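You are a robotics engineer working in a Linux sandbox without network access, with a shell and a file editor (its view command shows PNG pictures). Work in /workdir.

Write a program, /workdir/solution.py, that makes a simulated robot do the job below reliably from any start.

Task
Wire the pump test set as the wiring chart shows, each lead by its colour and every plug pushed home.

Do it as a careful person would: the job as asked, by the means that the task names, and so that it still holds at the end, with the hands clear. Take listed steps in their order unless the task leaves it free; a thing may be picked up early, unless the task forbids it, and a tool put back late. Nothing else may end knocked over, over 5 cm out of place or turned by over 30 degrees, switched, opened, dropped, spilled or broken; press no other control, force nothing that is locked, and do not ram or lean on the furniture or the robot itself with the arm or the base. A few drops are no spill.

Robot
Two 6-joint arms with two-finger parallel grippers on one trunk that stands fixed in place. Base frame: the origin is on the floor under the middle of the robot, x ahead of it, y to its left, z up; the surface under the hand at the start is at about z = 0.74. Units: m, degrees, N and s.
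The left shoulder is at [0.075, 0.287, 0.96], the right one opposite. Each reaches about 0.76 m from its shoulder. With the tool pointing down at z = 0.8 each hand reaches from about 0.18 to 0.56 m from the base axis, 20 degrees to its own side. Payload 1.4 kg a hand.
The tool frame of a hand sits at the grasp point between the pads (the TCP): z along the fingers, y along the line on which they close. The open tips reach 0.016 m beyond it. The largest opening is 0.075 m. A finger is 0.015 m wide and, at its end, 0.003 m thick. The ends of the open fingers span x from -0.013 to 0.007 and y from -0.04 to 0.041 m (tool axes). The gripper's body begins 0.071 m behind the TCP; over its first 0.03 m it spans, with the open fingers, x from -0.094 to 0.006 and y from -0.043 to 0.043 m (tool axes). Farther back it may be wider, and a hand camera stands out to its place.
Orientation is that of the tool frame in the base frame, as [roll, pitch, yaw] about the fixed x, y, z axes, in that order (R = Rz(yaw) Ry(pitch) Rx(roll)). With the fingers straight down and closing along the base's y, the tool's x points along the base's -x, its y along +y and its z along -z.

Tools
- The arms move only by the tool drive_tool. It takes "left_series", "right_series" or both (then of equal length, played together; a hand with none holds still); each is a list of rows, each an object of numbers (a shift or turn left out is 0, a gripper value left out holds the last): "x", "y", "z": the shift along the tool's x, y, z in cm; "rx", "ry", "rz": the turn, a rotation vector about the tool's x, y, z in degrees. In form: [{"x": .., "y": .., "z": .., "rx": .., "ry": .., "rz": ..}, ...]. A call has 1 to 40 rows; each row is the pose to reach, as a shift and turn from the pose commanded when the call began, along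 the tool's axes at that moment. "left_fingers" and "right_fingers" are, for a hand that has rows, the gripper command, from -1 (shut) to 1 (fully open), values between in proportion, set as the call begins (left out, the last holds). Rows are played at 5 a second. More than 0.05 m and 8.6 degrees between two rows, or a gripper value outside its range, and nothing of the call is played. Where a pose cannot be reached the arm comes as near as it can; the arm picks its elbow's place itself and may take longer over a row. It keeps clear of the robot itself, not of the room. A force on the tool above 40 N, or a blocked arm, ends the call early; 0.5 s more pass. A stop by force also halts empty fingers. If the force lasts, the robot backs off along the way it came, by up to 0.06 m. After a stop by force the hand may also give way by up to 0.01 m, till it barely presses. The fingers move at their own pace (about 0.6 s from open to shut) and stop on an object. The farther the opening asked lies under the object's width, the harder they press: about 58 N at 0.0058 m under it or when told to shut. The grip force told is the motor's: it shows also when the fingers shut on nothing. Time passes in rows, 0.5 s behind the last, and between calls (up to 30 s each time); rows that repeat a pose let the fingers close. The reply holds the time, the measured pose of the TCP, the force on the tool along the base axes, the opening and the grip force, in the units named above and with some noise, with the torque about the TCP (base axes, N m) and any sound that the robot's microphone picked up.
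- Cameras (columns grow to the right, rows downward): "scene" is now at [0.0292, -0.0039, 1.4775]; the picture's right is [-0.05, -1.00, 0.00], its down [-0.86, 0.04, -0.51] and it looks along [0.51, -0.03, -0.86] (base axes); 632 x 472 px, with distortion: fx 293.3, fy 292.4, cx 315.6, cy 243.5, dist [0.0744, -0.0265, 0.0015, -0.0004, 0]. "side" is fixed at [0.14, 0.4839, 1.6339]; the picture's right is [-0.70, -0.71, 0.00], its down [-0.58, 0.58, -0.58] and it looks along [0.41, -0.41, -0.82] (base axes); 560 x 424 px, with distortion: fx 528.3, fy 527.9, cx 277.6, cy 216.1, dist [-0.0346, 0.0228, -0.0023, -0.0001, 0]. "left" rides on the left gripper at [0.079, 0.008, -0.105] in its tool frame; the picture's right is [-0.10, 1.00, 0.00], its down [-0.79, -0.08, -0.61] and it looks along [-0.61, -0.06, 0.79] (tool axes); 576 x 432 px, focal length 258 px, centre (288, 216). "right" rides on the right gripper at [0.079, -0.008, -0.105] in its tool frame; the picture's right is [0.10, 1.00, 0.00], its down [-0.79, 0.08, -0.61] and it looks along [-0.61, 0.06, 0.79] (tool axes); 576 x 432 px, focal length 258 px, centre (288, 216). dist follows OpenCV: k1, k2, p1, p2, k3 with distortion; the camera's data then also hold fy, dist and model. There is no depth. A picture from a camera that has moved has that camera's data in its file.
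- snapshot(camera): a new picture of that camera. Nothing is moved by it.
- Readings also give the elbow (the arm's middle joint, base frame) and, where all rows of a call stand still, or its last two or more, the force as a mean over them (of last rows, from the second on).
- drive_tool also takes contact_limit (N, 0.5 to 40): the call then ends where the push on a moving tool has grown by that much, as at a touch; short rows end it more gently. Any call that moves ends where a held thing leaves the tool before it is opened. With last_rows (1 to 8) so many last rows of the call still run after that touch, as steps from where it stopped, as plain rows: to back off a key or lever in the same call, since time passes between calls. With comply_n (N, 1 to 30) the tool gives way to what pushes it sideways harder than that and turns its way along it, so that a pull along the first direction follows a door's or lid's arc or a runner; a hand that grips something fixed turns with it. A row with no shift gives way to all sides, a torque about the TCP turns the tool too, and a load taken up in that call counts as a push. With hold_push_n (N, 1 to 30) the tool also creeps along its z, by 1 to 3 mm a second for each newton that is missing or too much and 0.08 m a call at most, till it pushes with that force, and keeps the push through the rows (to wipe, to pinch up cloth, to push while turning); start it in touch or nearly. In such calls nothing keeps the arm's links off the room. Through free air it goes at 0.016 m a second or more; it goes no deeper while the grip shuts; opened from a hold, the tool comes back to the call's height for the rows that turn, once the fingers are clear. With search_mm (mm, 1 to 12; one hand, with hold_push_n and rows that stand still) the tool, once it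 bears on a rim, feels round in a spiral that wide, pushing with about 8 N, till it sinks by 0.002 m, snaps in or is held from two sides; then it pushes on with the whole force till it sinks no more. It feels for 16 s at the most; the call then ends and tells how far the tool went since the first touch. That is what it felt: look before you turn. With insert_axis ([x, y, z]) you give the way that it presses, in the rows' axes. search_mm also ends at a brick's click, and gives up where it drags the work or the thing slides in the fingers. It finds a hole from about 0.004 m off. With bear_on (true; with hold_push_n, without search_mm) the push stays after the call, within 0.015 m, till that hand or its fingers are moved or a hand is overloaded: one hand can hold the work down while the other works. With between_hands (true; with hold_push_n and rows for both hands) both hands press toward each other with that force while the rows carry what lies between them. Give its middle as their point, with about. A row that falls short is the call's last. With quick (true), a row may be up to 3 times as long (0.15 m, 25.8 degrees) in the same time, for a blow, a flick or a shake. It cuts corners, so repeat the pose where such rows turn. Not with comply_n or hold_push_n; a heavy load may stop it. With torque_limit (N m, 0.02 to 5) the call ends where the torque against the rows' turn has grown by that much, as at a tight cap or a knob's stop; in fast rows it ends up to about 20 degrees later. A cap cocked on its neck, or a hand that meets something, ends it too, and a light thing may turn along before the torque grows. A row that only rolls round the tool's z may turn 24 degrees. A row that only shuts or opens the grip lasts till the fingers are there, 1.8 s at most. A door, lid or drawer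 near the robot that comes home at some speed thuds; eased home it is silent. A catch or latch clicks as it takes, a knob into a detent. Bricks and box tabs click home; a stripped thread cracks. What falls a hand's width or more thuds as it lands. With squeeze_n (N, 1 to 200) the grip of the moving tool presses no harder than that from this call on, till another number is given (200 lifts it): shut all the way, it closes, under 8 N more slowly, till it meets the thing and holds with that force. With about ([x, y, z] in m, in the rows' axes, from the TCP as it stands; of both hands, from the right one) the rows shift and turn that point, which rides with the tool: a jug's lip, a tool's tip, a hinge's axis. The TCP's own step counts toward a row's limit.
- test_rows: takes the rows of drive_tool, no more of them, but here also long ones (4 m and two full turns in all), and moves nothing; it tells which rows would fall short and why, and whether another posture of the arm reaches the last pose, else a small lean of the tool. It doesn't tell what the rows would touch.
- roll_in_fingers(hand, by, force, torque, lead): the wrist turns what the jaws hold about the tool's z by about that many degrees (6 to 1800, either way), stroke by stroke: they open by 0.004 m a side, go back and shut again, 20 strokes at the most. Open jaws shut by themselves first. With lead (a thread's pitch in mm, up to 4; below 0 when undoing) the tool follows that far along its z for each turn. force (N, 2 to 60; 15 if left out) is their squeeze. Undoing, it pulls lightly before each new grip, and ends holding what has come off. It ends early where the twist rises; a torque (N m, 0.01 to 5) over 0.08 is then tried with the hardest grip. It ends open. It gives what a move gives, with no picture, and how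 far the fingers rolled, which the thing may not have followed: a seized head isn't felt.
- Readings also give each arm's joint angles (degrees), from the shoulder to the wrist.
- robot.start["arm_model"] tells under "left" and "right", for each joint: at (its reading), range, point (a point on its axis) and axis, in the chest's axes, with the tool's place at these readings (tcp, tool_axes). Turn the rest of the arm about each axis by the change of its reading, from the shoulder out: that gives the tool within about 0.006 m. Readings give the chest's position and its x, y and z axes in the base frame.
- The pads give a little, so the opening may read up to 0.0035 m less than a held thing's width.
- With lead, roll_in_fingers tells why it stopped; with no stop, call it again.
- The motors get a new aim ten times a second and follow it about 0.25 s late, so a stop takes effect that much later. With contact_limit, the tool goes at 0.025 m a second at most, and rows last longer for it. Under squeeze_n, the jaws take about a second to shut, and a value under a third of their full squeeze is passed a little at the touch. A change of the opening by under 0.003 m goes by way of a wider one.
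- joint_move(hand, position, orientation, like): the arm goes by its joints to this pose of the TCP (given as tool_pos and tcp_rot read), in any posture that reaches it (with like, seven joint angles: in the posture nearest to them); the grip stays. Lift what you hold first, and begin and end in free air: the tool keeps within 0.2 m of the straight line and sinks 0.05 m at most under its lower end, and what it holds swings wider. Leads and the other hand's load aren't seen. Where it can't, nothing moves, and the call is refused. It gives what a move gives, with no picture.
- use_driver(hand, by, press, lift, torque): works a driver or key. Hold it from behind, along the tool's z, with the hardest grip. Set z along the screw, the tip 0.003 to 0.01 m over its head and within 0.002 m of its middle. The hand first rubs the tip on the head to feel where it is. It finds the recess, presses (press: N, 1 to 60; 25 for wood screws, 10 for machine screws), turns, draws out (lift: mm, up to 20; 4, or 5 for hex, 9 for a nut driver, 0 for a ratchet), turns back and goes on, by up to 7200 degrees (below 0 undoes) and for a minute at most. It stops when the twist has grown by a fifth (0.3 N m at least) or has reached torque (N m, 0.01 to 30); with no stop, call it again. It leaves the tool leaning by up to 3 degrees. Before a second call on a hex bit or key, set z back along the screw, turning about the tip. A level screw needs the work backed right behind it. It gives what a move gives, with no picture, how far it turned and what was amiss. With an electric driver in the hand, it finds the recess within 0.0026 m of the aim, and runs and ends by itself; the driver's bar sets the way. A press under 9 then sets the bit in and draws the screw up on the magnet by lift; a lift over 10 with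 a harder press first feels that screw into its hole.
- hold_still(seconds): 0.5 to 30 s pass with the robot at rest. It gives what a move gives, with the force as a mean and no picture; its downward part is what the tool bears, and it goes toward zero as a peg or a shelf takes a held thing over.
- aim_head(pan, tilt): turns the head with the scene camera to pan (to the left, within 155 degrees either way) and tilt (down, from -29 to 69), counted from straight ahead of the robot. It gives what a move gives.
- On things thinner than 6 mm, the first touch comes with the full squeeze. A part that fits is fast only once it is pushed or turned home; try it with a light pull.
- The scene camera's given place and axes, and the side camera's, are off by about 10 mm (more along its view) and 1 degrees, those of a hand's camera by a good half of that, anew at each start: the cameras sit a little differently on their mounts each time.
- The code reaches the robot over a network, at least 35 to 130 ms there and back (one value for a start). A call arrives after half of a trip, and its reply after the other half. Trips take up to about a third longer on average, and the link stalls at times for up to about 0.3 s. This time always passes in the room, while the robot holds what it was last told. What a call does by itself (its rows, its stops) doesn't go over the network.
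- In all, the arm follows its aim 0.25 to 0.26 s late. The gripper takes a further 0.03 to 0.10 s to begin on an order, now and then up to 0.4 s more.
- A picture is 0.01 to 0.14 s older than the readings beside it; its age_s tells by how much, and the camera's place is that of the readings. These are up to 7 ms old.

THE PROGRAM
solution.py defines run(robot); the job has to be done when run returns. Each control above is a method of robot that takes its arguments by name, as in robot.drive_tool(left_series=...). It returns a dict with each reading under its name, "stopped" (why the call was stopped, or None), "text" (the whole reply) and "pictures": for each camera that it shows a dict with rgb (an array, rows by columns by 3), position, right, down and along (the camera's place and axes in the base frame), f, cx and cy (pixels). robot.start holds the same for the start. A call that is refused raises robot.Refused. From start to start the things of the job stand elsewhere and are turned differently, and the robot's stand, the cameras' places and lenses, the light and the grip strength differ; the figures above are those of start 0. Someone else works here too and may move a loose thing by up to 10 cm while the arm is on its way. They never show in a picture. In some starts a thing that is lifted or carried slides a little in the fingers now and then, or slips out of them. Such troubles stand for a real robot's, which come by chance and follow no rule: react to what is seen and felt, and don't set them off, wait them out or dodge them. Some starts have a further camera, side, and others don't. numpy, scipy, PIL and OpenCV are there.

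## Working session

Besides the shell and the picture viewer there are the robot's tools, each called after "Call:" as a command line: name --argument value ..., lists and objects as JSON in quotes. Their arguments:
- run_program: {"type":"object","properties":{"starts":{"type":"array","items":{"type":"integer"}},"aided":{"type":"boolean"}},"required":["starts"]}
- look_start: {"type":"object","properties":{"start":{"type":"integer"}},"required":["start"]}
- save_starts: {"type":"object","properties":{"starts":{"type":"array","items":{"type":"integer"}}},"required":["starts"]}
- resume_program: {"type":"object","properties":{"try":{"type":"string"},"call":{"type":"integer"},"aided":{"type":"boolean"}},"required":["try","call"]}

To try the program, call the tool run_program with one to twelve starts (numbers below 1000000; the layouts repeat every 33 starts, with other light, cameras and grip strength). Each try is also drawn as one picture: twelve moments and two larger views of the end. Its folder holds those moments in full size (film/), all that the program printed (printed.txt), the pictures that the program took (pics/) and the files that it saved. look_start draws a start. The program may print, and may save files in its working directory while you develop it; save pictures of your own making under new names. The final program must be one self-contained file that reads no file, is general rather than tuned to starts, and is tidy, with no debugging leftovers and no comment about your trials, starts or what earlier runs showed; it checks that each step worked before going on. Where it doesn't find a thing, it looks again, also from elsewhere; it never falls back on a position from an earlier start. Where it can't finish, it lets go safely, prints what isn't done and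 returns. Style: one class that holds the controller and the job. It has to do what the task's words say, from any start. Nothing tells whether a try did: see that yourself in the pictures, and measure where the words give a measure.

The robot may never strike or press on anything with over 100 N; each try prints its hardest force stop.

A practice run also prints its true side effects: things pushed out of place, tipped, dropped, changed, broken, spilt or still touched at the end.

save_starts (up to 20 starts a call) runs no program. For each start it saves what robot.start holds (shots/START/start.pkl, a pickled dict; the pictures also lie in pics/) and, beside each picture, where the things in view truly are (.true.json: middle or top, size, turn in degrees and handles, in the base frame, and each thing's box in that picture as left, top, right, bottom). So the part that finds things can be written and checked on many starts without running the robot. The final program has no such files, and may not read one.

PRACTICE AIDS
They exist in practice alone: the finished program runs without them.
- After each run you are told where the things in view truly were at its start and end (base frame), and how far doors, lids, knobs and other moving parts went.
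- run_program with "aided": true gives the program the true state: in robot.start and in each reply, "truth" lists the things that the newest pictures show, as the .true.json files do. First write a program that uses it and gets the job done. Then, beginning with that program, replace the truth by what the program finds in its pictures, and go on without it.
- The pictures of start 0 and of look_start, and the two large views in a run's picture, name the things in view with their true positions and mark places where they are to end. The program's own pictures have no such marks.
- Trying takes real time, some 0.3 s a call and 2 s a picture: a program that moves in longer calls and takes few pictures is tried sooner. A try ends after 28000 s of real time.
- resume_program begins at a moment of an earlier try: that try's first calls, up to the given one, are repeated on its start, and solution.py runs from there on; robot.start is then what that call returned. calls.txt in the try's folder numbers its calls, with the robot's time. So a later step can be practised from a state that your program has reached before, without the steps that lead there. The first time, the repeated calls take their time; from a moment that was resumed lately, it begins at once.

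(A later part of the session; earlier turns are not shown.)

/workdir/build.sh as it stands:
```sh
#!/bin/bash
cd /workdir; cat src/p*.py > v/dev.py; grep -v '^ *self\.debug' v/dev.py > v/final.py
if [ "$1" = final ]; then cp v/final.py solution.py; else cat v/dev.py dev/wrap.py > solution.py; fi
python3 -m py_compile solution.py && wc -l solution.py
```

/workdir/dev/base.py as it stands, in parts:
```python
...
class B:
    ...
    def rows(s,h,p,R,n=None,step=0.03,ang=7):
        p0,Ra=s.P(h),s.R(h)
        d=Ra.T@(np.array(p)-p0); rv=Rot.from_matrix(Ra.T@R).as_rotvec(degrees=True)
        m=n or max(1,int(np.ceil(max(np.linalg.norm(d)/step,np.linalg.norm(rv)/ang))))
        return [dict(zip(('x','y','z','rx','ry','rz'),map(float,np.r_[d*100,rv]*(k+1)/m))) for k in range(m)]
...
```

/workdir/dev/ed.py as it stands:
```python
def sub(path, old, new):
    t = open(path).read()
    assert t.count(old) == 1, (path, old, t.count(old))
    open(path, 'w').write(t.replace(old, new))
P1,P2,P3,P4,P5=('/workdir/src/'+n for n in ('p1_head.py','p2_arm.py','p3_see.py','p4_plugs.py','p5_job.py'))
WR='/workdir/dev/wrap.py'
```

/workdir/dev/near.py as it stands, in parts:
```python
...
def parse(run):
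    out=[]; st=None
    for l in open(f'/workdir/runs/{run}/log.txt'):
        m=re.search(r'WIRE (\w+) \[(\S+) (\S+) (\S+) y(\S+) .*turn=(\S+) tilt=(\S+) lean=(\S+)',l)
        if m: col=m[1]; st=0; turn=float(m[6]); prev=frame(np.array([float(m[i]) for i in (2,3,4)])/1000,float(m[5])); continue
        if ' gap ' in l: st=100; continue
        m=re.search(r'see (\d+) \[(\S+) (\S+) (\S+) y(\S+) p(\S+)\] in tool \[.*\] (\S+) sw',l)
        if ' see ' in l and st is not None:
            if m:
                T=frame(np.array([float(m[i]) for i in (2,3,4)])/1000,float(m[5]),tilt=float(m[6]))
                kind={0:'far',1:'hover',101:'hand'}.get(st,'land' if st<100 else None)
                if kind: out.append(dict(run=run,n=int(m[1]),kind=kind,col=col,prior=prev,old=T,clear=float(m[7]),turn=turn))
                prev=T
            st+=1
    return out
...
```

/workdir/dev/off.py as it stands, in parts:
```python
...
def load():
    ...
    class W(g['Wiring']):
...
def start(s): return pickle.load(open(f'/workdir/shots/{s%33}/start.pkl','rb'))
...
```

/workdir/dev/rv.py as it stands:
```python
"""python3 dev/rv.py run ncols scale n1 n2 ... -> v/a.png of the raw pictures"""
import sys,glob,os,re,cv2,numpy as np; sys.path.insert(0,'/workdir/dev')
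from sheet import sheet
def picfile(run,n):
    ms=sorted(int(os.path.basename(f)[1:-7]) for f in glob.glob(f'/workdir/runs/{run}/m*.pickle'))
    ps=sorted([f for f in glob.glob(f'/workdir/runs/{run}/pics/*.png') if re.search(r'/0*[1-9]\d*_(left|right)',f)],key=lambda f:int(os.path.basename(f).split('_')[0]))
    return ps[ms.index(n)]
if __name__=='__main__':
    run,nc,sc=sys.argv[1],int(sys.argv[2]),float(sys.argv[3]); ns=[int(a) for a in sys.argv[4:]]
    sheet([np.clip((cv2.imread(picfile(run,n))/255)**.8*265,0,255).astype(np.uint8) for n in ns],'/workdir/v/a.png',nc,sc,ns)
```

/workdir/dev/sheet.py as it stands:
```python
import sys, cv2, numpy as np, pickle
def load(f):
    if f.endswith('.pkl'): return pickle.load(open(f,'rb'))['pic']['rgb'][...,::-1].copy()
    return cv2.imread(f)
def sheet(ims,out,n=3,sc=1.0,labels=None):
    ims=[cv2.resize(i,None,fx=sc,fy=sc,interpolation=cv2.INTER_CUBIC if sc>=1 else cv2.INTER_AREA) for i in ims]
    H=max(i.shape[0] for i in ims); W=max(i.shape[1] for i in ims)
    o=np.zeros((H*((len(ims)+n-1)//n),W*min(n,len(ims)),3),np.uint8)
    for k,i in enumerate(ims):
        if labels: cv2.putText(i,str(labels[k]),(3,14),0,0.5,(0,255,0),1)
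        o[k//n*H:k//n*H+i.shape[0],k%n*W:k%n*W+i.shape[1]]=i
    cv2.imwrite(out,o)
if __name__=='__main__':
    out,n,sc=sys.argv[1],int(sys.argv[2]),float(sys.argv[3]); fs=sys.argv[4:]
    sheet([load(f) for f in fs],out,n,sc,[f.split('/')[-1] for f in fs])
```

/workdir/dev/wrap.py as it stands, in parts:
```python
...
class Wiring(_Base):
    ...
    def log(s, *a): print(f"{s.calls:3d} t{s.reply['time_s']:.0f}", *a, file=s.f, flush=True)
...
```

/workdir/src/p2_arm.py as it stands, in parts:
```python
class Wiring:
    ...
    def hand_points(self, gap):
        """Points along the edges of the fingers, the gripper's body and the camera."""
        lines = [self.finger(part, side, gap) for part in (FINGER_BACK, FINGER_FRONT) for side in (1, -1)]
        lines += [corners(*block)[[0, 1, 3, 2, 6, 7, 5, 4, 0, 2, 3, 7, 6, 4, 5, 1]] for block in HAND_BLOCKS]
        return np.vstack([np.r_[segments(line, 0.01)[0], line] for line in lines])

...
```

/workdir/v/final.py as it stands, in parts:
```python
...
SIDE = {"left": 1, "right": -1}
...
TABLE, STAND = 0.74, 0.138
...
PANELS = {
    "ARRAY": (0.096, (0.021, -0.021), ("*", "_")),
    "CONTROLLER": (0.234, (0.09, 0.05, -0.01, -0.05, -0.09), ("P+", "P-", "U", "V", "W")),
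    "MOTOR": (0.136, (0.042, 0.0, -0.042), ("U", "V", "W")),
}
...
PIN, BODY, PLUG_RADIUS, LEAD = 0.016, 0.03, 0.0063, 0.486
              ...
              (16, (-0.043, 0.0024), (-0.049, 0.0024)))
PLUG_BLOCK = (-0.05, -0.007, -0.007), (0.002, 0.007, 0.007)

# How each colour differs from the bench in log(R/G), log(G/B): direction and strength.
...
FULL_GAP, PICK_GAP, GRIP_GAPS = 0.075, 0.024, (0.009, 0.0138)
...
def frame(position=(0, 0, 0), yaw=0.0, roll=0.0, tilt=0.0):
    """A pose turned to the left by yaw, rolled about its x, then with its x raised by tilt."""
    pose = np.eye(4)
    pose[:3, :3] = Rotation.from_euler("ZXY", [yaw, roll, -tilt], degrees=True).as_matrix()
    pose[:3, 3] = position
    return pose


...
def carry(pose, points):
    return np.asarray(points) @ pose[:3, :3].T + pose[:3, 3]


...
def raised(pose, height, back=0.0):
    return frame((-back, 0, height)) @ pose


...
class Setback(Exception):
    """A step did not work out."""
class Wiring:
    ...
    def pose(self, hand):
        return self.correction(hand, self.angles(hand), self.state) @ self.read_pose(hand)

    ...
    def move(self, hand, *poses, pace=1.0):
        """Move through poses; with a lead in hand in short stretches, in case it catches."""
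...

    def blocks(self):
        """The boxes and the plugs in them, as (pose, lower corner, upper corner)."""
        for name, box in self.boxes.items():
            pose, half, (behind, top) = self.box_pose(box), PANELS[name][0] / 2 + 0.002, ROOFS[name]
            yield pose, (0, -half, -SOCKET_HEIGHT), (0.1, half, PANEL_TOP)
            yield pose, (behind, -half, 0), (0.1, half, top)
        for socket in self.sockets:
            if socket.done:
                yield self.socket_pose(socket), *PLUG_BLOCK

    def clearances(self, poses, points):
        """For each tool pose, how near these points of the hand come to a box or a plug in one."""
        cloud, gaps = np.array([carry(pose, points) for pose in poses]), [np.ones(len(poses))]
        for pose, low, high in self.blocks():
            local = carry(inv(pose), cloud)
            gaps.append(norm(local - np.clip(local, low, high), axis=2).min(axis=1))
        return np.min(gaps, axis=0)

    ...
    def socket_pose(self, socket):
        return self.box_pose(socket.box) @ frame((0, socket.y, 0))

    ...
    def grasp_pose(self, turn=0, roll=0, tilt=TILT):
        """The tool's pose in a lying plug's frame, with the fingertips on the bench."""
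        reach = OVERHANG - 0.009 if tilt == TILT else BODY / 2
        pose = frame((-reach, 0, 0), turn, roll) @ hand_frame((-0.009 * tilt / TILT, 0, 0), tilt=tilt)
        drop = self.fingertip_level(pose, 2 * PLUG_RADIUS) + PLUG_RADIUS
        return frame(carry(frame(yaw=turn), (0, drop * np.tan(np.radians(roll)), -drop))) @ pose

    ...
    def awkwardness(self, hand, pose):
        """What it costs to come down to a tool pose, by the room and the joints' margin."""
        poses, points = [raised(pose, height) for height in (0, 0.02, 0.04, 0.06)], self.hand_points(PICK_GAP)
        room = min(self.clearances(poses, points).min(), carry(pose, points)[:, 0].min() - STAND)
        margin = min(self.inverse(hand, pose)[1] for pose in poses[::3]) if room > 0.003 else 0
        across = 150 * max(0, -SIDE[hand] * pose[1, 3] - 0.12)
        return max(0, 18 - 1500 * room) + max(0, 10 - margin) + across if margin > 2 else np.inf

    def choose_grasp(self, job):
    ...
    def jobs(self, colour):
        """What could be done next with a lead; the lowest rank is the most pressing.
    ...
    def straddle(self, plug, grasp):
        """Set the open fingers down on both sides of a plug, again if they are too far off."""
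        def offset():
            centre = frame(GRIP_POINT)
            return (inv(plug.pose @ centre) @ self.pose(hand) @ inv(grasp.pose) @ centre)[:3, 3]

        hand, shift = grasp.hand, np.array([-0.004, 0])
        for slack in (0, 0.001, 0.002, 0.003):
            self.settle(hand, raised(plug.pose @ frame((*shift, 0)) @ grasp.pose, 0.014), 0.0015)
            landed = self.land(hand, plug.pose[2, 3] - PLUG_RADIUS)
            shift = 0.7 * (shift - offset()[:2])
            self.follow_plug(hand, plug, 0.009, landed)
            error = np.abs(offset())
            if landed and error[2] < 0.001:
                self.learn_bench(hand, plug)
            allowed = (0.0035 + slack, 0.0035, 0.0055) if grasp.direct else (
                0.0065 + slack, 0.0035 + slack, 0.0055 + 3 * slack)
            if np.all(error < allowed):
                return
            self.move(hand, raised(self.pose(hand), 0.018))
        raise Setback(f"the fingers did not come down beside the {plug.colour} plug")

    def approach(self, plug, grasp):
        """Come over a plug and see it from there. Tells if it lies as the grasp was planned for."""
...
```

View /workdir/runs/040_start348/film.png

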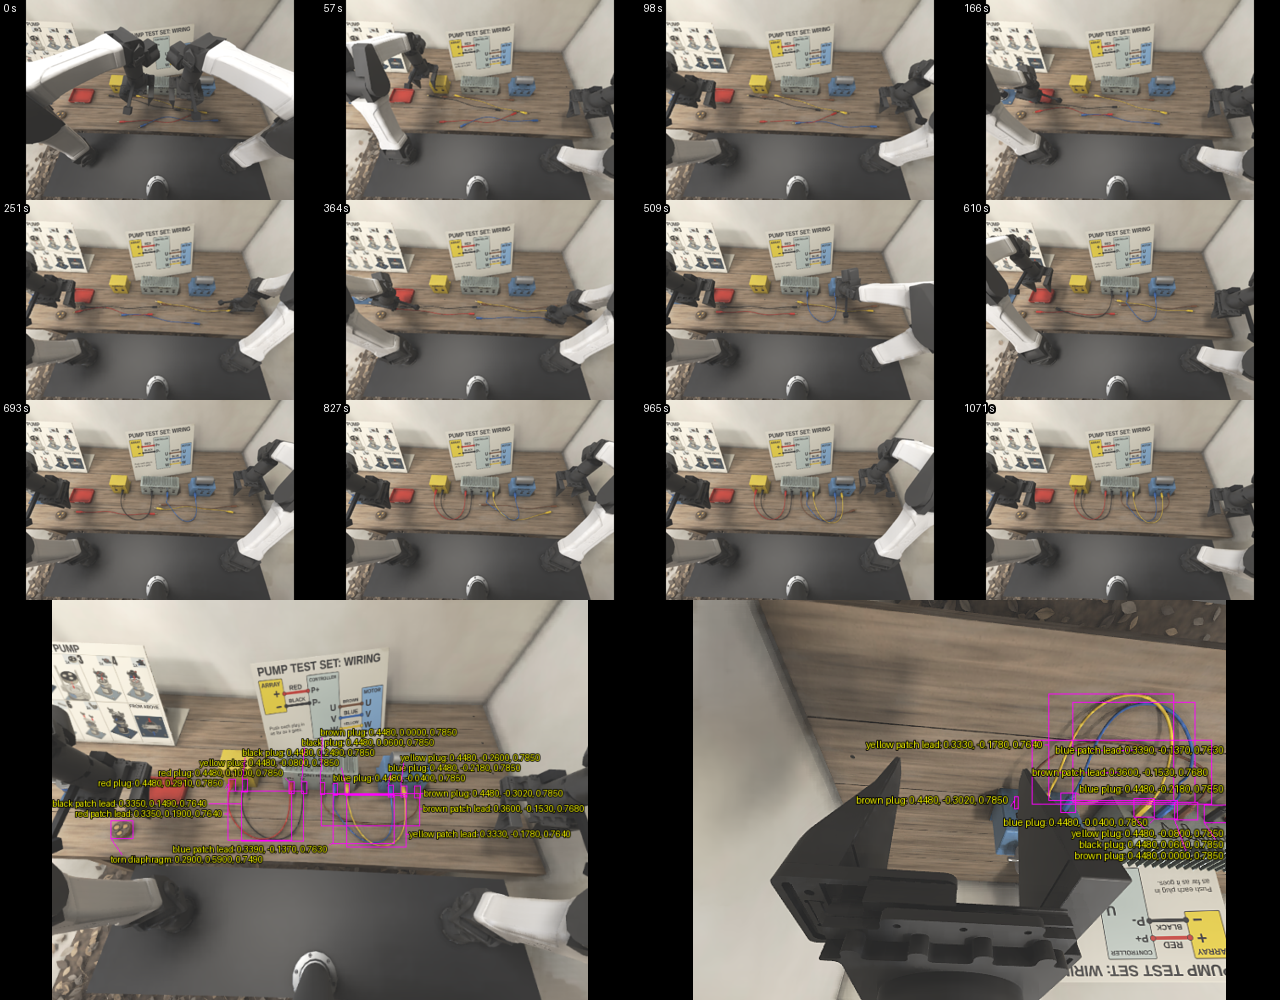

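```bash
cd /workdir; grep "JOB\|survey\|HOLD" runs/040_start348/log.txt | cut -c1-260 | head -24;  awk '$1>=368 && $1<=420' runs/040_start348/log.txt | cut -c1-200; echo;  awk '$1>=812' runs/040_start348/log.txt | grep -v " see " | cut -c1-160; echo; awk '$1>=755' runs/040_start341/log.txt | grep -v " see " | cut -c1-160
```

```text
 38 t69 survey 28 brown[435 261 y88]1.53 brown[437 -214 y-87]1.45 red[261 243 y95]1.62 red[342 -220 y-65]1.48 blue[236 118 y120]1.63 blue[298 -346 y-85]1.52 yellow[451 181 y77]1.56 yellow[341 -285 y-101]1.35 black[356 -123 y-100]1.59 black[440 351 y79]1.48
 39 t69 JOB ('blue', 'draw') [298.3 -345.9 740.6 y-85.1 p-0.0] right lay turn=0 tilt=37 lean=0 roll=0 cost=0
 64 t102 survey 5 blue[266 -446 y-88]1.63 blue[263 33 y97]1.62
 65 t102 JOB ('red', 'draw') [261.4 242.7 743.9 y94.9 p0.0] left lay turn=180 tilt=10 lean=0 roll=0 cost=8
102 t147 survey 5 red[318 50 y-85]1.60 red[308 522 y108]1.57
103 t147 JOB ('black', 'draw') [440.0 351.1 740.5 y78.8 p0.0] left lay turn=0 tilt=37 lean=-15 roll=0 cost=9
129 t182 survey 5 black[372 23 y-87]1.40 black[345 506 y91]1.40
130 t182 JOB ('brown', 'draw') [437.0 -213.8 746.7 y-87.3 p-0.0] right lay turn=15 tilt=37 lean=8 roll=0 cost=6
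163 t224 survey 5 brown[400 -441 y-88]1.59 brown[418 40 y83]1.49
164 t224 JOB ('yellow', 'draw') [341.0 -285.4 746.6 y-100.9 p-0.0] right lay turn=0 tilt=10 lean=0 roll=0 cost=4
195 t261 survey 5 yellow[369 -450 y-89]1.64 yellow[412 28 y80]1.51
219 t302 survey 24 red[308 523 y108]1.47 red[320 49 y-84]1.46 black[371 22 y-87]1.50 black[344 507 y90]1.37 blue[272 -232 y-95]1.63 blue[305 240 y96]1.56 yellow[411 29 y80]1.60 yellow[365 -451 y-89]1.54 brown[405 -481 y-82]1.49 brown[393 -6 y83]1.47
220 t302 JOB ('blue', 'draw') [271.6 -232.2 746.2 y-95.3 p-0.0] right lay turn=180 tilt=10 lean=0 roll=0 cost=8
247 t329 HOLD right
255 t344 survey 8 black[372 22 y-87]1.51 black[345 507 y90]1.41 red[316 313 y88]1.67 red[332 -163 y-74]1.57
256 t344 JOB ('red', 'draw') [315.5 313.3 744.7 y87.6 p0.0] left lay turn=0 tilt=37 lean=0 roll=0 cost=1
285 t380 survey 5 red[311 519 y89]1.60 red[322 36 y-88]1.60
293 t396 survey 6 blue[295 29 y91]1.62 blue[295 -453 y-103]1.55
307 t425 survey 14 red[311 518 y89]1.48 red[322 34 y-89]1.48 black[371 23 y-88]1.46 black[344 507 y91]1.35 brown[394 -5 y83]1.51 brown[403 -482 y-79]1.33 blue[295 24 y92]1.55 blue[294 -453 y-103]1.54 yellow[411 29 y80]1.57 yellow[365 -451 y-89]1.52
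308 t425 JOB ('blue', 0) [294.8 24.1 745.6 y92.5 p0.0] CONT V right direct turn=0 tilt=37 lean=0 roll=0 cost=0
341 t471 survey 3 blue[297 -386 y-77]1.60
342 t471 JOB ('blue', 'last') [296.8 -386.1 742.8 y-77.4 p-0.0] MOTO V right direct turn=0 tilt=37 lean=0 roll=0 cost=0
372 t509 JOB ('brown', 0) [393.6 -5.4 744.6 y83.2 p0.0] CONT U right direct turn=0 tilt=37 lean=0 roll=0 cost=4
419 t553 JOB ('black', 0) [371.5 22.7 742.2 y-87.6 p-0.0] CONT P- left direct turn=0 tilt=37 lean=0 roll=0 cost=0
368 t502      !! stopped in row 10 (right hand): the arm was blocked; the commanded pos snap [-1.7, 0.9, -0.4]
368 t502      depth 24 14.6 [1.7] [-1.7, 0.9, -0.4] [(0.448, -0.218, 0.786, 88)]
369 t506      depth 20 15.3 [1.9] [-1.0, 0.0, 2.0] [(0.448, -0.218, 0.786, 89)]
371 t509   done 2
372 t509 JOB ('brown', 0) [393.6 -5.4 744.6 y83.2 p0.0] CONT U right direct turn=0 tilt=37 lean=0 roll=0 cost=4
374 t512      see 374 [392.2 7.8 743.2 y82.5 p0.3] in tool [ 1.9  4.8 97.3] 0.60 1.00 brown
380 t518      settle 6 4.8 [-0.6  0.3  0.5]
381 t518      see 381 [390.7 10.9 739.1 y86.3 p-8.0] in tool [-1.9  5.7 48.2] 0.54 0.86 brown
387 t524      settle 6 4.0 [-0.   0.5  0.1]
388 t525      !! stopped in row 3 (right hand): the force on the tool passed its limit  None [-2.3, -5.3, 10.0]
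389 t525      see 389 [391.4 13.5 741.9 y84.3 p-1.9] in tool [-4.8  2.6 55.5] 0.54 0.98 brown
389 t525      landed [-5.  -3.1 30.4] shift [1.4 2.1] tips 0.7682 [-2.3, -5.3, 10.0]
396 t531      settle 6 6.8 [-0.7  1.1  1. ]
398 t533      see 398 [386.3 12.3 734.4 y85.7 p-8.8] in tool [-1.7  7.9 38. ] 0.60 0.86 brown
398 t533      landed [ 8.3 -6.9 16.7] shift [-3.6  3.2] tips 0.7488 [-8.1, -15.9, 35.0]
405 t541      settle 6 5.0 [-0.6  0.7  1. ]
407 t543      see 407 [380.4 10.1 730.5 y89.8 p-9.7] in tool [-6.4  6.7 40.5] 0.61 0.71 brown
407 t543      landed [ 2.9 -4.4 15.4] shift [-2.8  2.3] tips 0.7437 [-2.0, -8.3, 29.5]
414 t549      settle 6 3.5 [-0.5  0.4  0.4]
416 t551      see 416 [375.9 5.6 737.9 y88.9 p1.3] in tool [-11.3   5.7  33.4] 0.52 0.81 brown
416 t551      landed [ 4.6 -5.   9.6] shift [-1.7  1.9] tips 0.7426 [2.6, -7.0, 33.6]
417 t552      !! stopped in row 1 (right hand): the arm was blocked (hand on something  None [-1.3, -2.3, 5.8]
417 t552   >> Setback: the right hand met something (stopped in row 1 (right hand): the arm was blocked (hand on something outside); the commanded pose is now the measured one).
418 t553      !! stopped in row 1 (right hand): the held thing left the tool; the comma None [-0.6, -3.0, 5.7]
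418 t553   >> Setback: the right hand met something (stopped in row 1 (right hand): the held thing left the tool; the commanded pose is now the measured one).
419 t553 JOB ('black', 0) [371.5 22.7 742.2 y-87.6 p-0.0] CONT P- left direct turn=0 tilt=37 lean=0 roll=0 cost=0

815 t1006   inspect red True [-1.   0.2 -0. ]
815 t1006   inspect black True [-1.3 -0.2  0.4]
819 t1014   inspect red True [-0.9 -0.3  0.6]
819 t1014   inspect black True [ 1.1  0.5 -1.4]
819 t1014   inspect brown True [-0.9  0.1  0.3]
819 t1014   inspect blue True [-3.  -0.4 -0.2]
819 t1014   inspect yellow True [-0.1  0.2  0. ]
821 t1016   inspect blue True [-3.1 -0.7 -0.4]
823 t1018   inspect blue True [-3.1 -0.3  0.4]
825 t1021   inspect brown True [-0.3  0.6 -0.2]
825 t1021   inspect blue True [-1.2  0.2  0.5]
825 t1021   inspect yellow True [-0.3  0.  -0.1]
825 t1021 RESEAT blue CONTROLLER 0.0031012928734910905
833 t1033      pan 833 [467.3 15.1 790.0 y1.1 p-1.2] in tool [-14.2  53.2  49.4] 0.99
839 t1038      settle 6 1.4 [ 0.2 -0.  -0.1]
840 t1039      gap 0.0121 55.6
841 t1043      depth 24 16.5 [-0.3] [-3.7, 4.1, -1.3] [(0.448, -0.04, 0.786, 88)]
842 t1046      !! stopped in row 11 (left hand): the force on the tool passed its limit  None [-3.8, 2.9, -2.9]
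842 t1046      depth 27 16.7 [-0.8] [-3.8, 2.9, -2.9] [(0.448, -0.04, 0.786, 87)]
843 t1048      !! stopped in row 10 (left hand): the arm was blocked; the commanded pose None [-7.1, 5.8, -1.9]
843 t1048      depth 30 17.2 [-0.8] [-7.1, 5.8, -1.9] [(0.448, -0.04, 0.787, 86)]
844 t1051      !! stopped in row 9 (left hand): the arm was blocked; the commanded pose  None [-9.2, 6.4, -1.3]
844 t1051      depth 30 17.4 [0.2] [-9.2, 6.4, -1.3] [(0.448, -0.039, 0.787, 86)]
849 t1058   inspect red True [-0.7  0.3  0. ]
849 t1058   inspect black True [-1.2 -0.2  0.6]
852 t1064   inspect red True [-1.1  0.   0.4]
852 t1064   inspect black True [ 0.8  0.5 -1. ]
852 t1064   inspect brown True [-0.9  0.2  0.2]
852 t1064   inspect blue True [-0.1  0.1 -0.2]
852 t1064   inspect yellow True [ 0.2 -0.1 -0.3]
854 t1068   inspect brown True [-0.7 -0.1 -0. ]
854 t1068   inspect blue True [-0.7  0.2  0.7]
854 t1068   inspect yellow True [-0.7  0.4  0.1]
854 t1068   done 10
854 t1068   done 10
855 t1070   >> All five leads are plugged in as the chart shows.

755 t937      depth 20 19.9 [0.4] [5.2, 0.4, -4.2] [(0.448, -0.219, 0.785, 89)]
757 t940   done 10
761 t946   inspect red True [-3.3  0.1  0.6]
761 t946   inspect black True [-1.6  0.   0.2]
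763 t947   inspect red True [-2.3  0.1  0.1]
763 t947   inspect black True [-0.5  0.2  0.5]
765 t949   inspect red True [-1.9  0.2  0.5]
769 t957   inspect red True [-0.6  0.1  0.4]
769 t957   inspect black True [-0.3 -0.1  0.1]
769 t957   inspect brown True [-0.7 -0.3  0.2]
769 t957   inspect blue True [-0.8  0.1  0.5]
769 t957   inspect yellow True [ 0.4 -0.1 -0.2]
771 t960   inspect brown True [-0.9  0.2  0. ]
771 t960   inspect blue True [-0.5  0.   0.5]
771 t960   inspect yellow True [-0.6  0.4  0.2]
771 t960 RESEAT red ARRAY 0.0025052812215074494
779 t970      pan 779 [453.7 266.4 785.8 y-0.8 p0.2] in tool [-12.1 -21.1  45.7] 0.94
783 t974      gap 0.0118 57.0
784 t977      !! stopped in row 10 (left hand): the arm was blocked; the commanded pose None [-2.3, 0.2, -1.1]
784 t977      depth 24 15.8 [0.5] [-2.3, 0.2, -1.1] [(0.447, 0.291, 0.786, 89)]
785 t979      !! stopped in row 9 (left hand): the arm was blocked; the commanded pose  None [-3.1, 0.3, -0.9]
785 t979      depth 27 16.4 [1.8] [-3.1, 0.3, -0.9] [(0.448, 0.291, 0.786, 87)]
786 t981      !! stopped in row 9 (left hand): the arm was blocked; the commanded pose  None [-0.9, -1.4, -4.1]
786 t981      depth 30 16.5 [2.5] [-0.9, -1.4, -4.1] [(0.448, 0.291, 0.787, 86)]
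787 t984      !! stopped in row 9 (left hand): the arm was blocked; the commanded pose  None [3.8, -0.5, -5.1]
787 t984      depth 30 16.4 [2.3] [3.8, -0.5, -5.1] [(0.448, 0.291, 0.787, 86)]
792 t988   inspect red True [-1.6  0.2  0. ]
792 t988   inspect black True [-1.2 -0.3 -0.1]
794 t990   inspect red True [-0.8  0.1  0.1]
797 t996   inspect red True [-0.7  0.1  0.4]
797 t996   inspect black True [-0.4  0.2 -0.2]
797 t996   inspect brown True [-1.  -0.2  0.5]
797 t996   inspect blue True [-0.3  0.3 -0.1]
797 t996   inspect yellow True [-0.1  0.   0. ]
799 t1000   inspect brown True [-1.1 -0.2 -0.4]
799 t1000   inspect blue True [-0.7  0.2  0.4]
799 t1000   inspect yellow True [-0.9  0.3  0.3]
799 t1000   done 10
799 t1000   done 10
800 t1002   >> All five leads are plugged in as the chart shows.
```

```bash
cd /workdir; grep "JOB\|survey\|HOLD\|>>" runs/040_start348/log.txt | cut -c1-200 | tail -n +26; cd dev; python3 rv.py 040_start348 3 0.8 374 381 389 398 407 416; cd ..; echo; grep -h "landed" runs/03[349]_*/log.txt runs/040_*/log.txt | python3 -c "
import sys,re,numpy as np
R=np.array([[float(x) for x in re.findall(r'-?\d+\.?\d*',l.split('landed')[1])] for l in sys.stdin])
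print(len(R)); print(np.sort(R[:,2])[::-1][:25]); print(np.sort(R[:,-1])[::-1][:25])"
```

```text
419 t553 JOB ('black', 0) [371.5 22.7 742.2 y-87.6 p-0.0] CONT P- left direct turn=0 tilt=37 lean=0 roll=0 cost=0
463 t609 survey 3 black[339 410 y71]1.38
464 t609 JOB ('black', 'last') [338.9 409.7 740.3 y70.7 p0.0] ARRA _ left direct turn=0 tilt=37 lean=0 roll=0 cost=0
496 t651 JOB ('yellow', 0) [410.6 28.9 744.9 y79.6 p0.0] CONT W right lay turn=0 tilt=10 lean=-8 roll=0 cost=35
531 t693 survey 5 yellow[363 30 y84]1.60 yellow[357 -448 y-99]1.55
532 t693 JOB ('red', 0) [322.1 34.1 747.1 y-89.5 p-0.0] CONT P+ left direct turn=0 tilt=37 lean=0 roll=0 cost=0
575 t742 survey 3 red[303 448 y76]1.55
576 t742 JOB ('red', 'last') [303.2 447.6 743.2 y75.6 p0.0] ARRA * left direct turn=0 tilt=37 lean=0 roll=0 cost=0
608 t781 JOB ('yellow', 0) [363.0 29.9 747.0 y83.5 p0.0] CONT W right direct turn=0 tilt=37 lean=0 roll=0 cost=0
646 t827 survey 3 yellow[360 -437 y-71]1.57
647 t827 JOB ('yellow', 'last') [359.8 -436.9 748.8 y-70.9 p-0.0] MOTO W right direct turn=0 tilt=37 lean=0 roll=0 cost=0
677 t864 JOB ('brown', 0) [376.3 1.3 739.6 y88.9 p0.0] CONT U right direct turn=-15 tilt=37 lean=0 roll=0 cost=11
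710 t893   >> Setback: the fingers did not come down beside the brown plug.
712 t894 JOB ('brown', 0) [375.4 2.3 748.6 y90.3 p0.0] CONT U right direct turn=0 tilt=37 lean=-8 roll=0 cost=22
782 t964 survey 3 brown[367 -338 y-69]1.53
783 t964 JOB ('brown', 'last') [367.3 -337.9 743.5 y-69.0 p-0.0] MOTO U right direct turn=0 tilt=37 lean=0 roll=0 cost=0
855 t1070   >> All five leads are plugged in as the chart shows.

1062
[30.4 16.7 15.4 14.1 14.  13.7 13.4 12.6 11.7 10.8 10.2 10.2  9.7  9.7
  9.6  9.6  9.4  8.6  8.1  7.4  6.9  6.9  6.7  6.6  6.4]
[35.  33.6 29.5 24.2 14.3 14.1 14.  13.9 13.  12.6 12.4 12.2 11.8 11.8
 11.5 11.3 11.3 11.3 11.2 11.1 11.  11.  11.  10.9 10.8]
```

View /workdir/v/a.png

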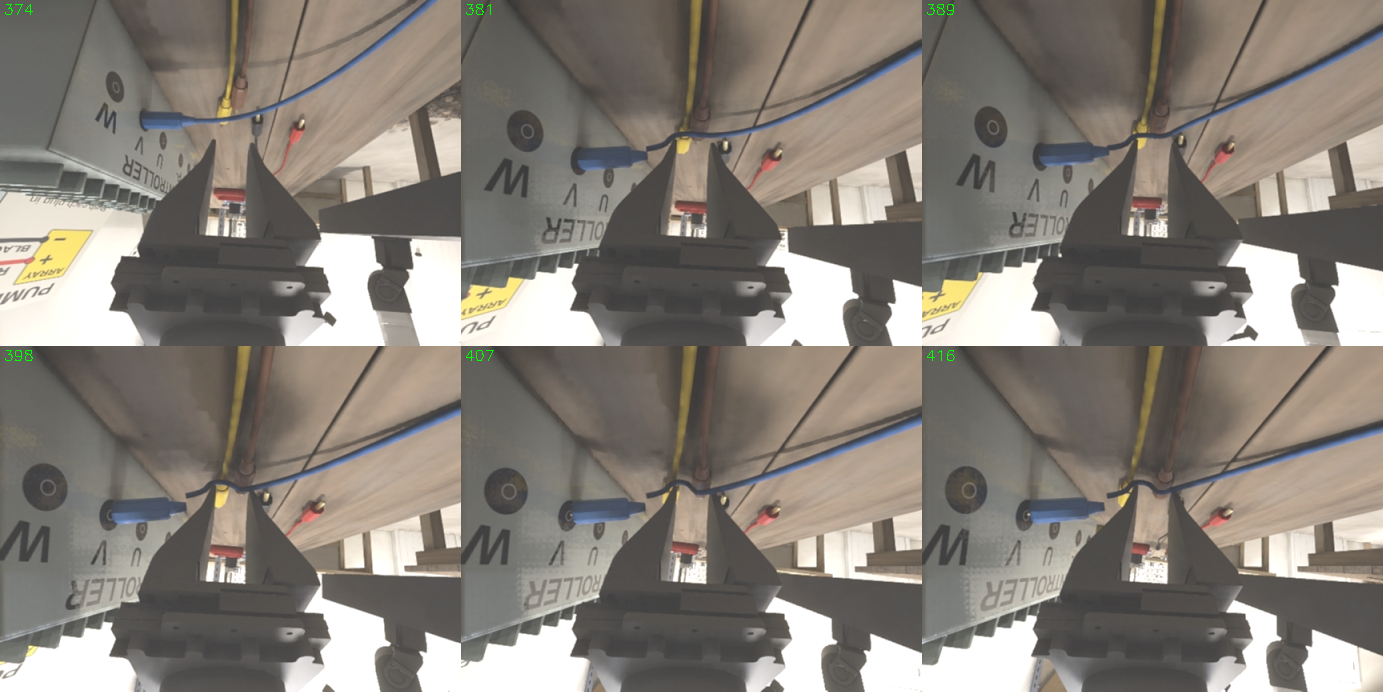

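```bash
cd /workdir/dev; cat off.py; cat > z1.py <<'E'
"""how near the landed hand is to the cable behind a plugged-in plug, and what came of it"""
from off import *
g=load(); globals().update(g)
num=lambda s:[float(x) for x in re.findall(r'-?\d+\.?\d*',s)]
w=W(pickle.load(open('/workdir/shots/256/start.pkl','rb'))); pts=w.hand_points(PICK_GAP); rows=[]
for run in sys.argv[1:]:
    L=open(run+'/log.txt').read().split('\n'); b=num([l for l in L if 'boxes' in l][0].split('boxes')[1].split(']')[0])
    socks=[]; jobs=[i for i,l in enumerate(L) if 'JOB' in l]+[len(L)]; last=0
    for i,j in zip(jobs,jobs[1:]):
        l=L[i]; part=L[i:j]; sees=[x for x in part if ' see ' in x]; lands=[num(x.split('landed')[1]) for x in part if 'landed' in x]
        m=re.search(r'turn=(\S+) tilt=(\S+) lean=(\S+)',l); turn,tilt,lean=map(int,m.groups())
        if lands and socks:
            a=num(sees[0].split('see')[1]); pose=frame((a[1]/1000,a[2]/1000,TABLE+PLUG_RADIUS),a[4])@w.grasp_pose(turn,lean,tilt)
            cloud=np.vstack([carry(raised(pose,h),pts) for h in np.arange(0,.061,.005)]); d=9
            for s in socks:
                loc=cloud-s; k=(abs(loc[:,1])<.008)&(abs(loc[:,2])<.006)
                if k.any(): d=min(d,-loc[k,0].max())
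            if d<.13: rows.append((round(d*1000),run.split('/')[-1],l.split()[0],len(lands),max(x[2] for x in lands),max(x[-1] for x in lands),[x.split('>>')[1][10:50] for x in part if '>> Set' in x]))
        dn=[int(x.split('done')[1]) for x in part if ' done ' in x]
        if dn and dn[0]>last:
            m=re.search(r'\] (ARRA|CONT|MOTO) (\S+)',l); k=['ARRA','CONT','MOTO'].index(m[1]); name=list(PANELS)[k]
            lab=list(PANELS[name][2]) if k<2 else ['V','W','U']
            socks.append(np.array([b[3*k],b[3*k+1]+PANELS[name][1][lab.index(m[2])],.785]))
        if dn: last=dn[0]
for r in sorted(rows): print(*r)
E
python3 z1.py ../runs/03[349]_* ../runs/040_*
```

```text
"""offline harness"""
import sys,glob,pickle,time,re,os,types; sys.path.insert(0,'/workdir/dev')
import numpy as np, cv2
from sheet import sheet
np.set_printoptions(precision=4,suppress=True,linewidth=170)
def load():
    code=''.join(open(p).read() for p in sorted(glob.glob('/workdir/src/p*.py')))
    open('/workdir/v/gen.py','w').write(code)
    g={}; exec(compile(code,'/workdir/v/gen.py','exec'),g)
    class W(g['Wiring']):
        def __init__(s,st): super().__init__(types.SimpleNamespace(start=st))
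        def view(s,f):
            d=pickle.load(open(f,'rb')); h=os.path.basename(f).split('_')[1]; s.reply=d['read']
            v=s.make_view(h,d['pic'],s.gap(h)); v.truth=d['snap'].get('truth'); return v
    g['W']=W; return g
def start(s): return pickle.load(open(f'/workdir/shots/{s%33}/start.pkl','rb'))
def overlay(v,dbg,box=None,sc=3,gam=0.7):
    px,n,r,found,vis,sw=dbg
    if box is None:
        lo=np.clip(px.min(0)-12,0,[560,420]).astype(int); hi=np.clip(px.max(0)+12,lo+8,[576,432]).astype(int); box=(*lo,*hi)
    im=np.clip((v.rgb[...,::-1]/255)**gam*270,0,255).astype(np.uint8)
    z=cv2.resize(im[box[1]:box[3],box[0]:box[2]],None,fx=sc,fy=sc,interpolation=cv2.INTER_CUBIC)
    for p,nn,rr,f,vv in zip(px,n,r,found,vis):
        q=tuple(((p-box[:2]+.5)*sc).astype(int)); 
        cv2.circle(z,q,1,(0,255,0) if f and abs(rr)<.9 else (0,0,255) if vv else (255,128,0),-1)
    return z
def runview(w,run,n):
    d=pickle.load(open(f'/workdir/runs/{run}/m{n:03d}.pickle','rb')); h=d['hand']; w.reply=d['read']; w.state=d['state']; w.arms[h].mount=d['mount']
    ms=sorted(glob.glob(f'/workdir/runs/{run}/m*.pickle'),key=lambda f:int(os.path.basename(f)[1:-7])); k=[int(os.path.basename(f)[1:-7]) for f in ms].index(n)
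    ps=sorted([f for f in glob.glob(f'/workdir/runs/{run}/pics/*.png') if re.search(r'/0*[1-9]\d*_(left|right)',f)],key=lambda f:int(os.path.basename(f).split('_')[0]))
    assert h in ps[k]; pic=dict(d['pic'],rgb=cv2.imread(ps[k])[...,::-1].copy())
    v=w.make_view(h,pic,w.gap(h)); v.truth=d['truth']; v.stage=d['stage']; return v
50 039_start207 570 2 0.8 8.8 []
58 040_start348 372 4 30.4 35.0 ['the right hand met something (stopped in', 'the right hand met something (stopped in']
62 040_start348 496 1 0.9 6.7 []
62 040_start348 677 4 14.0 24.2 ['the fingers did not come down beside the']
66 040_start348 712 4 4.6 6.4 []
71 034_start85 999 1 0.3 5.0 ['the red plug did not go into its socket.']
76 033_start52 852 4 -4.4 6.8 ['the fingers did not come down beside the']
77 039_start207 618 1 2.5 5.4 ['the right hand was held back.']
78 040_start348 608 1 1.1 5.5 []
79 034_start68 580 1 0.3 4.8 []
80 034_start85 914 1 -0.1 6.2 []
81 033_start30 548 2 3.2 5.5 []
82 040_start333 708 1 -0.5 5.0 []
87 033_start48 642 1 2.0 4.9 []
87 033_start52 998 2 0.7 10.0 []
88 033_start29 491 1 -0.1 4.7 []
89 033_start52 615 1 0.0 5.3 []
92 040_start336 560 2 0.1 7.7 []
102 034_start85 752 1 0.3 5.9 ['the red plug did not go into its socket.']
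103 040_start335 563 1 1.4 5.4 []
105 039_start207 656 1 2.7 6.6 []
105 040_start343 368 1 0.1 6.7 []
106 033_start28 453 1 -0.1 7.5 []
107 033_start44 457 1 0.4 10.7 []
108 033_start31 419 3 2.4 6.7 []
108 034_start71 571 1 -0.6 5.0 []
108 040_start341 521 1 -0.4 7.8 []
110 033_start36 747 1 0.7 6.0 []
110 034_start73 695 1 -0.3 6.1 []
111 034_start67 314 1 -0.1 5.4 []
112 034_start73 614 1 0.6 5.9 []
112 034_start88 349 1 0.2 5.6 []
113 033_start50 334 1 -0.6 5.4 []
113 034_start68 389 1 0.9 6.0 ['the yellow plug did not go into its sock']
115 039_start253 358 1 -0.1 6.9 []
116 040_start347 358 1 -0.0 5.1 []
117 039_start200 371 1 0.5 6.5 []
118 034_start70 546 1 0.0 4.7 []
118 034_start76 528 1 0.9 6.1 []
118 040_start338 388 2 0.1 6.6 []
118 040_start340 581 2 -0.1 6.6 []
121 033_start32 358 1 1.0 6.1 []
121 039_start231 494 1 0.2 6.5 []
122 033_start36 591 1 -0.4 6.6 []
122 040_start334 439 1 -0.7 5.5 []
123 034_start74 360 1 -0.7 8.1 []
124 033_start29 647 4 1.8 7.4 []
124 033_start52 569 1 0.3 6.3 []
124 034_start66 416 1 -0.3 5.2 []
125 033_start48 419 1 -0.3 6.2 []
127 034_start75 457 1 -0.1 6.7 []
127 039_start230 371 2 -0.4 8.7 []
128 040_start348 532 2 -0.5 6.6 []
129 039_start256 668 1 -0.1 5.8 []
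```

```bash
cd /workdir/dev; python3 - <<'E'
from ed import *
sub(P1,'''PLUG_BLOCK = (-0.05, -0.007, -0.007), (0.002, 0.007, 0.007)
''','''# The room that it takes, and how much of the cable behind it is too stiff to be pushed aside.
PLUG_BLOCK, STIFF_CABLE = ((-0.05, -0.007, -0.007), (0.002, 0.007, 0.007)), 0.022
''')
sub(P2,'''    def blocks(self):
''','''    def blocks(self, cable=0.0):
''')
sub(P2,'''                yield self.socket_pose(socket), *PLUG_BLOCK
''','''                yield self.socket_pose(socket), np.subtract(PLUG_BLOCK[0], (cable, 0, 0)), PLUG_BLOCK[1]
''')
sub(P2,'''    def clearances(self, poses, points):
''','''    def clearances(self, poses, points, cable=0.0):
''')
sub(P2,'''        for pose, low, high in self.blocks():
            local''','''        for pose, low, high in self.blocks(cable):
            local''')
sub(P5,'''        across = 150 * max(0, -SIDE[hand] * pose[1, 3] - 0.12)
        return max(0, 18 - 1500 * room) + max(0, 10 - margin) + across if margin > 2 else np.inf
''','''        if margin <= 2:
            return np.inf
        across = 150 * max(0, -SIDE[hand] * pose[1, 3] - 0.12)
        on_cable = 30 * (self.clearances(poses, points, STIFF_CABLE).min() < 0.003)
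        return max(0, 18 - 1500 * room) + max(0, 10 - margin) + across + on_cable
''')
sub(P5,'''            self.move(hand, raised(self.pose(hand), 0.018))
        raise Setback(f"the fingers did not come down''','''            self.move(hand, raised(self.pose(hand), 0.018))
            if error[2] > 3 * PLUG_RADIUS:
                break
        raise Setback(f"the fingers did not come down''')
E
cd ..; ./build.sh; awk 'length>110' v/final.py; cp -r src old/src_041
```

```text
1617 solution.py
```

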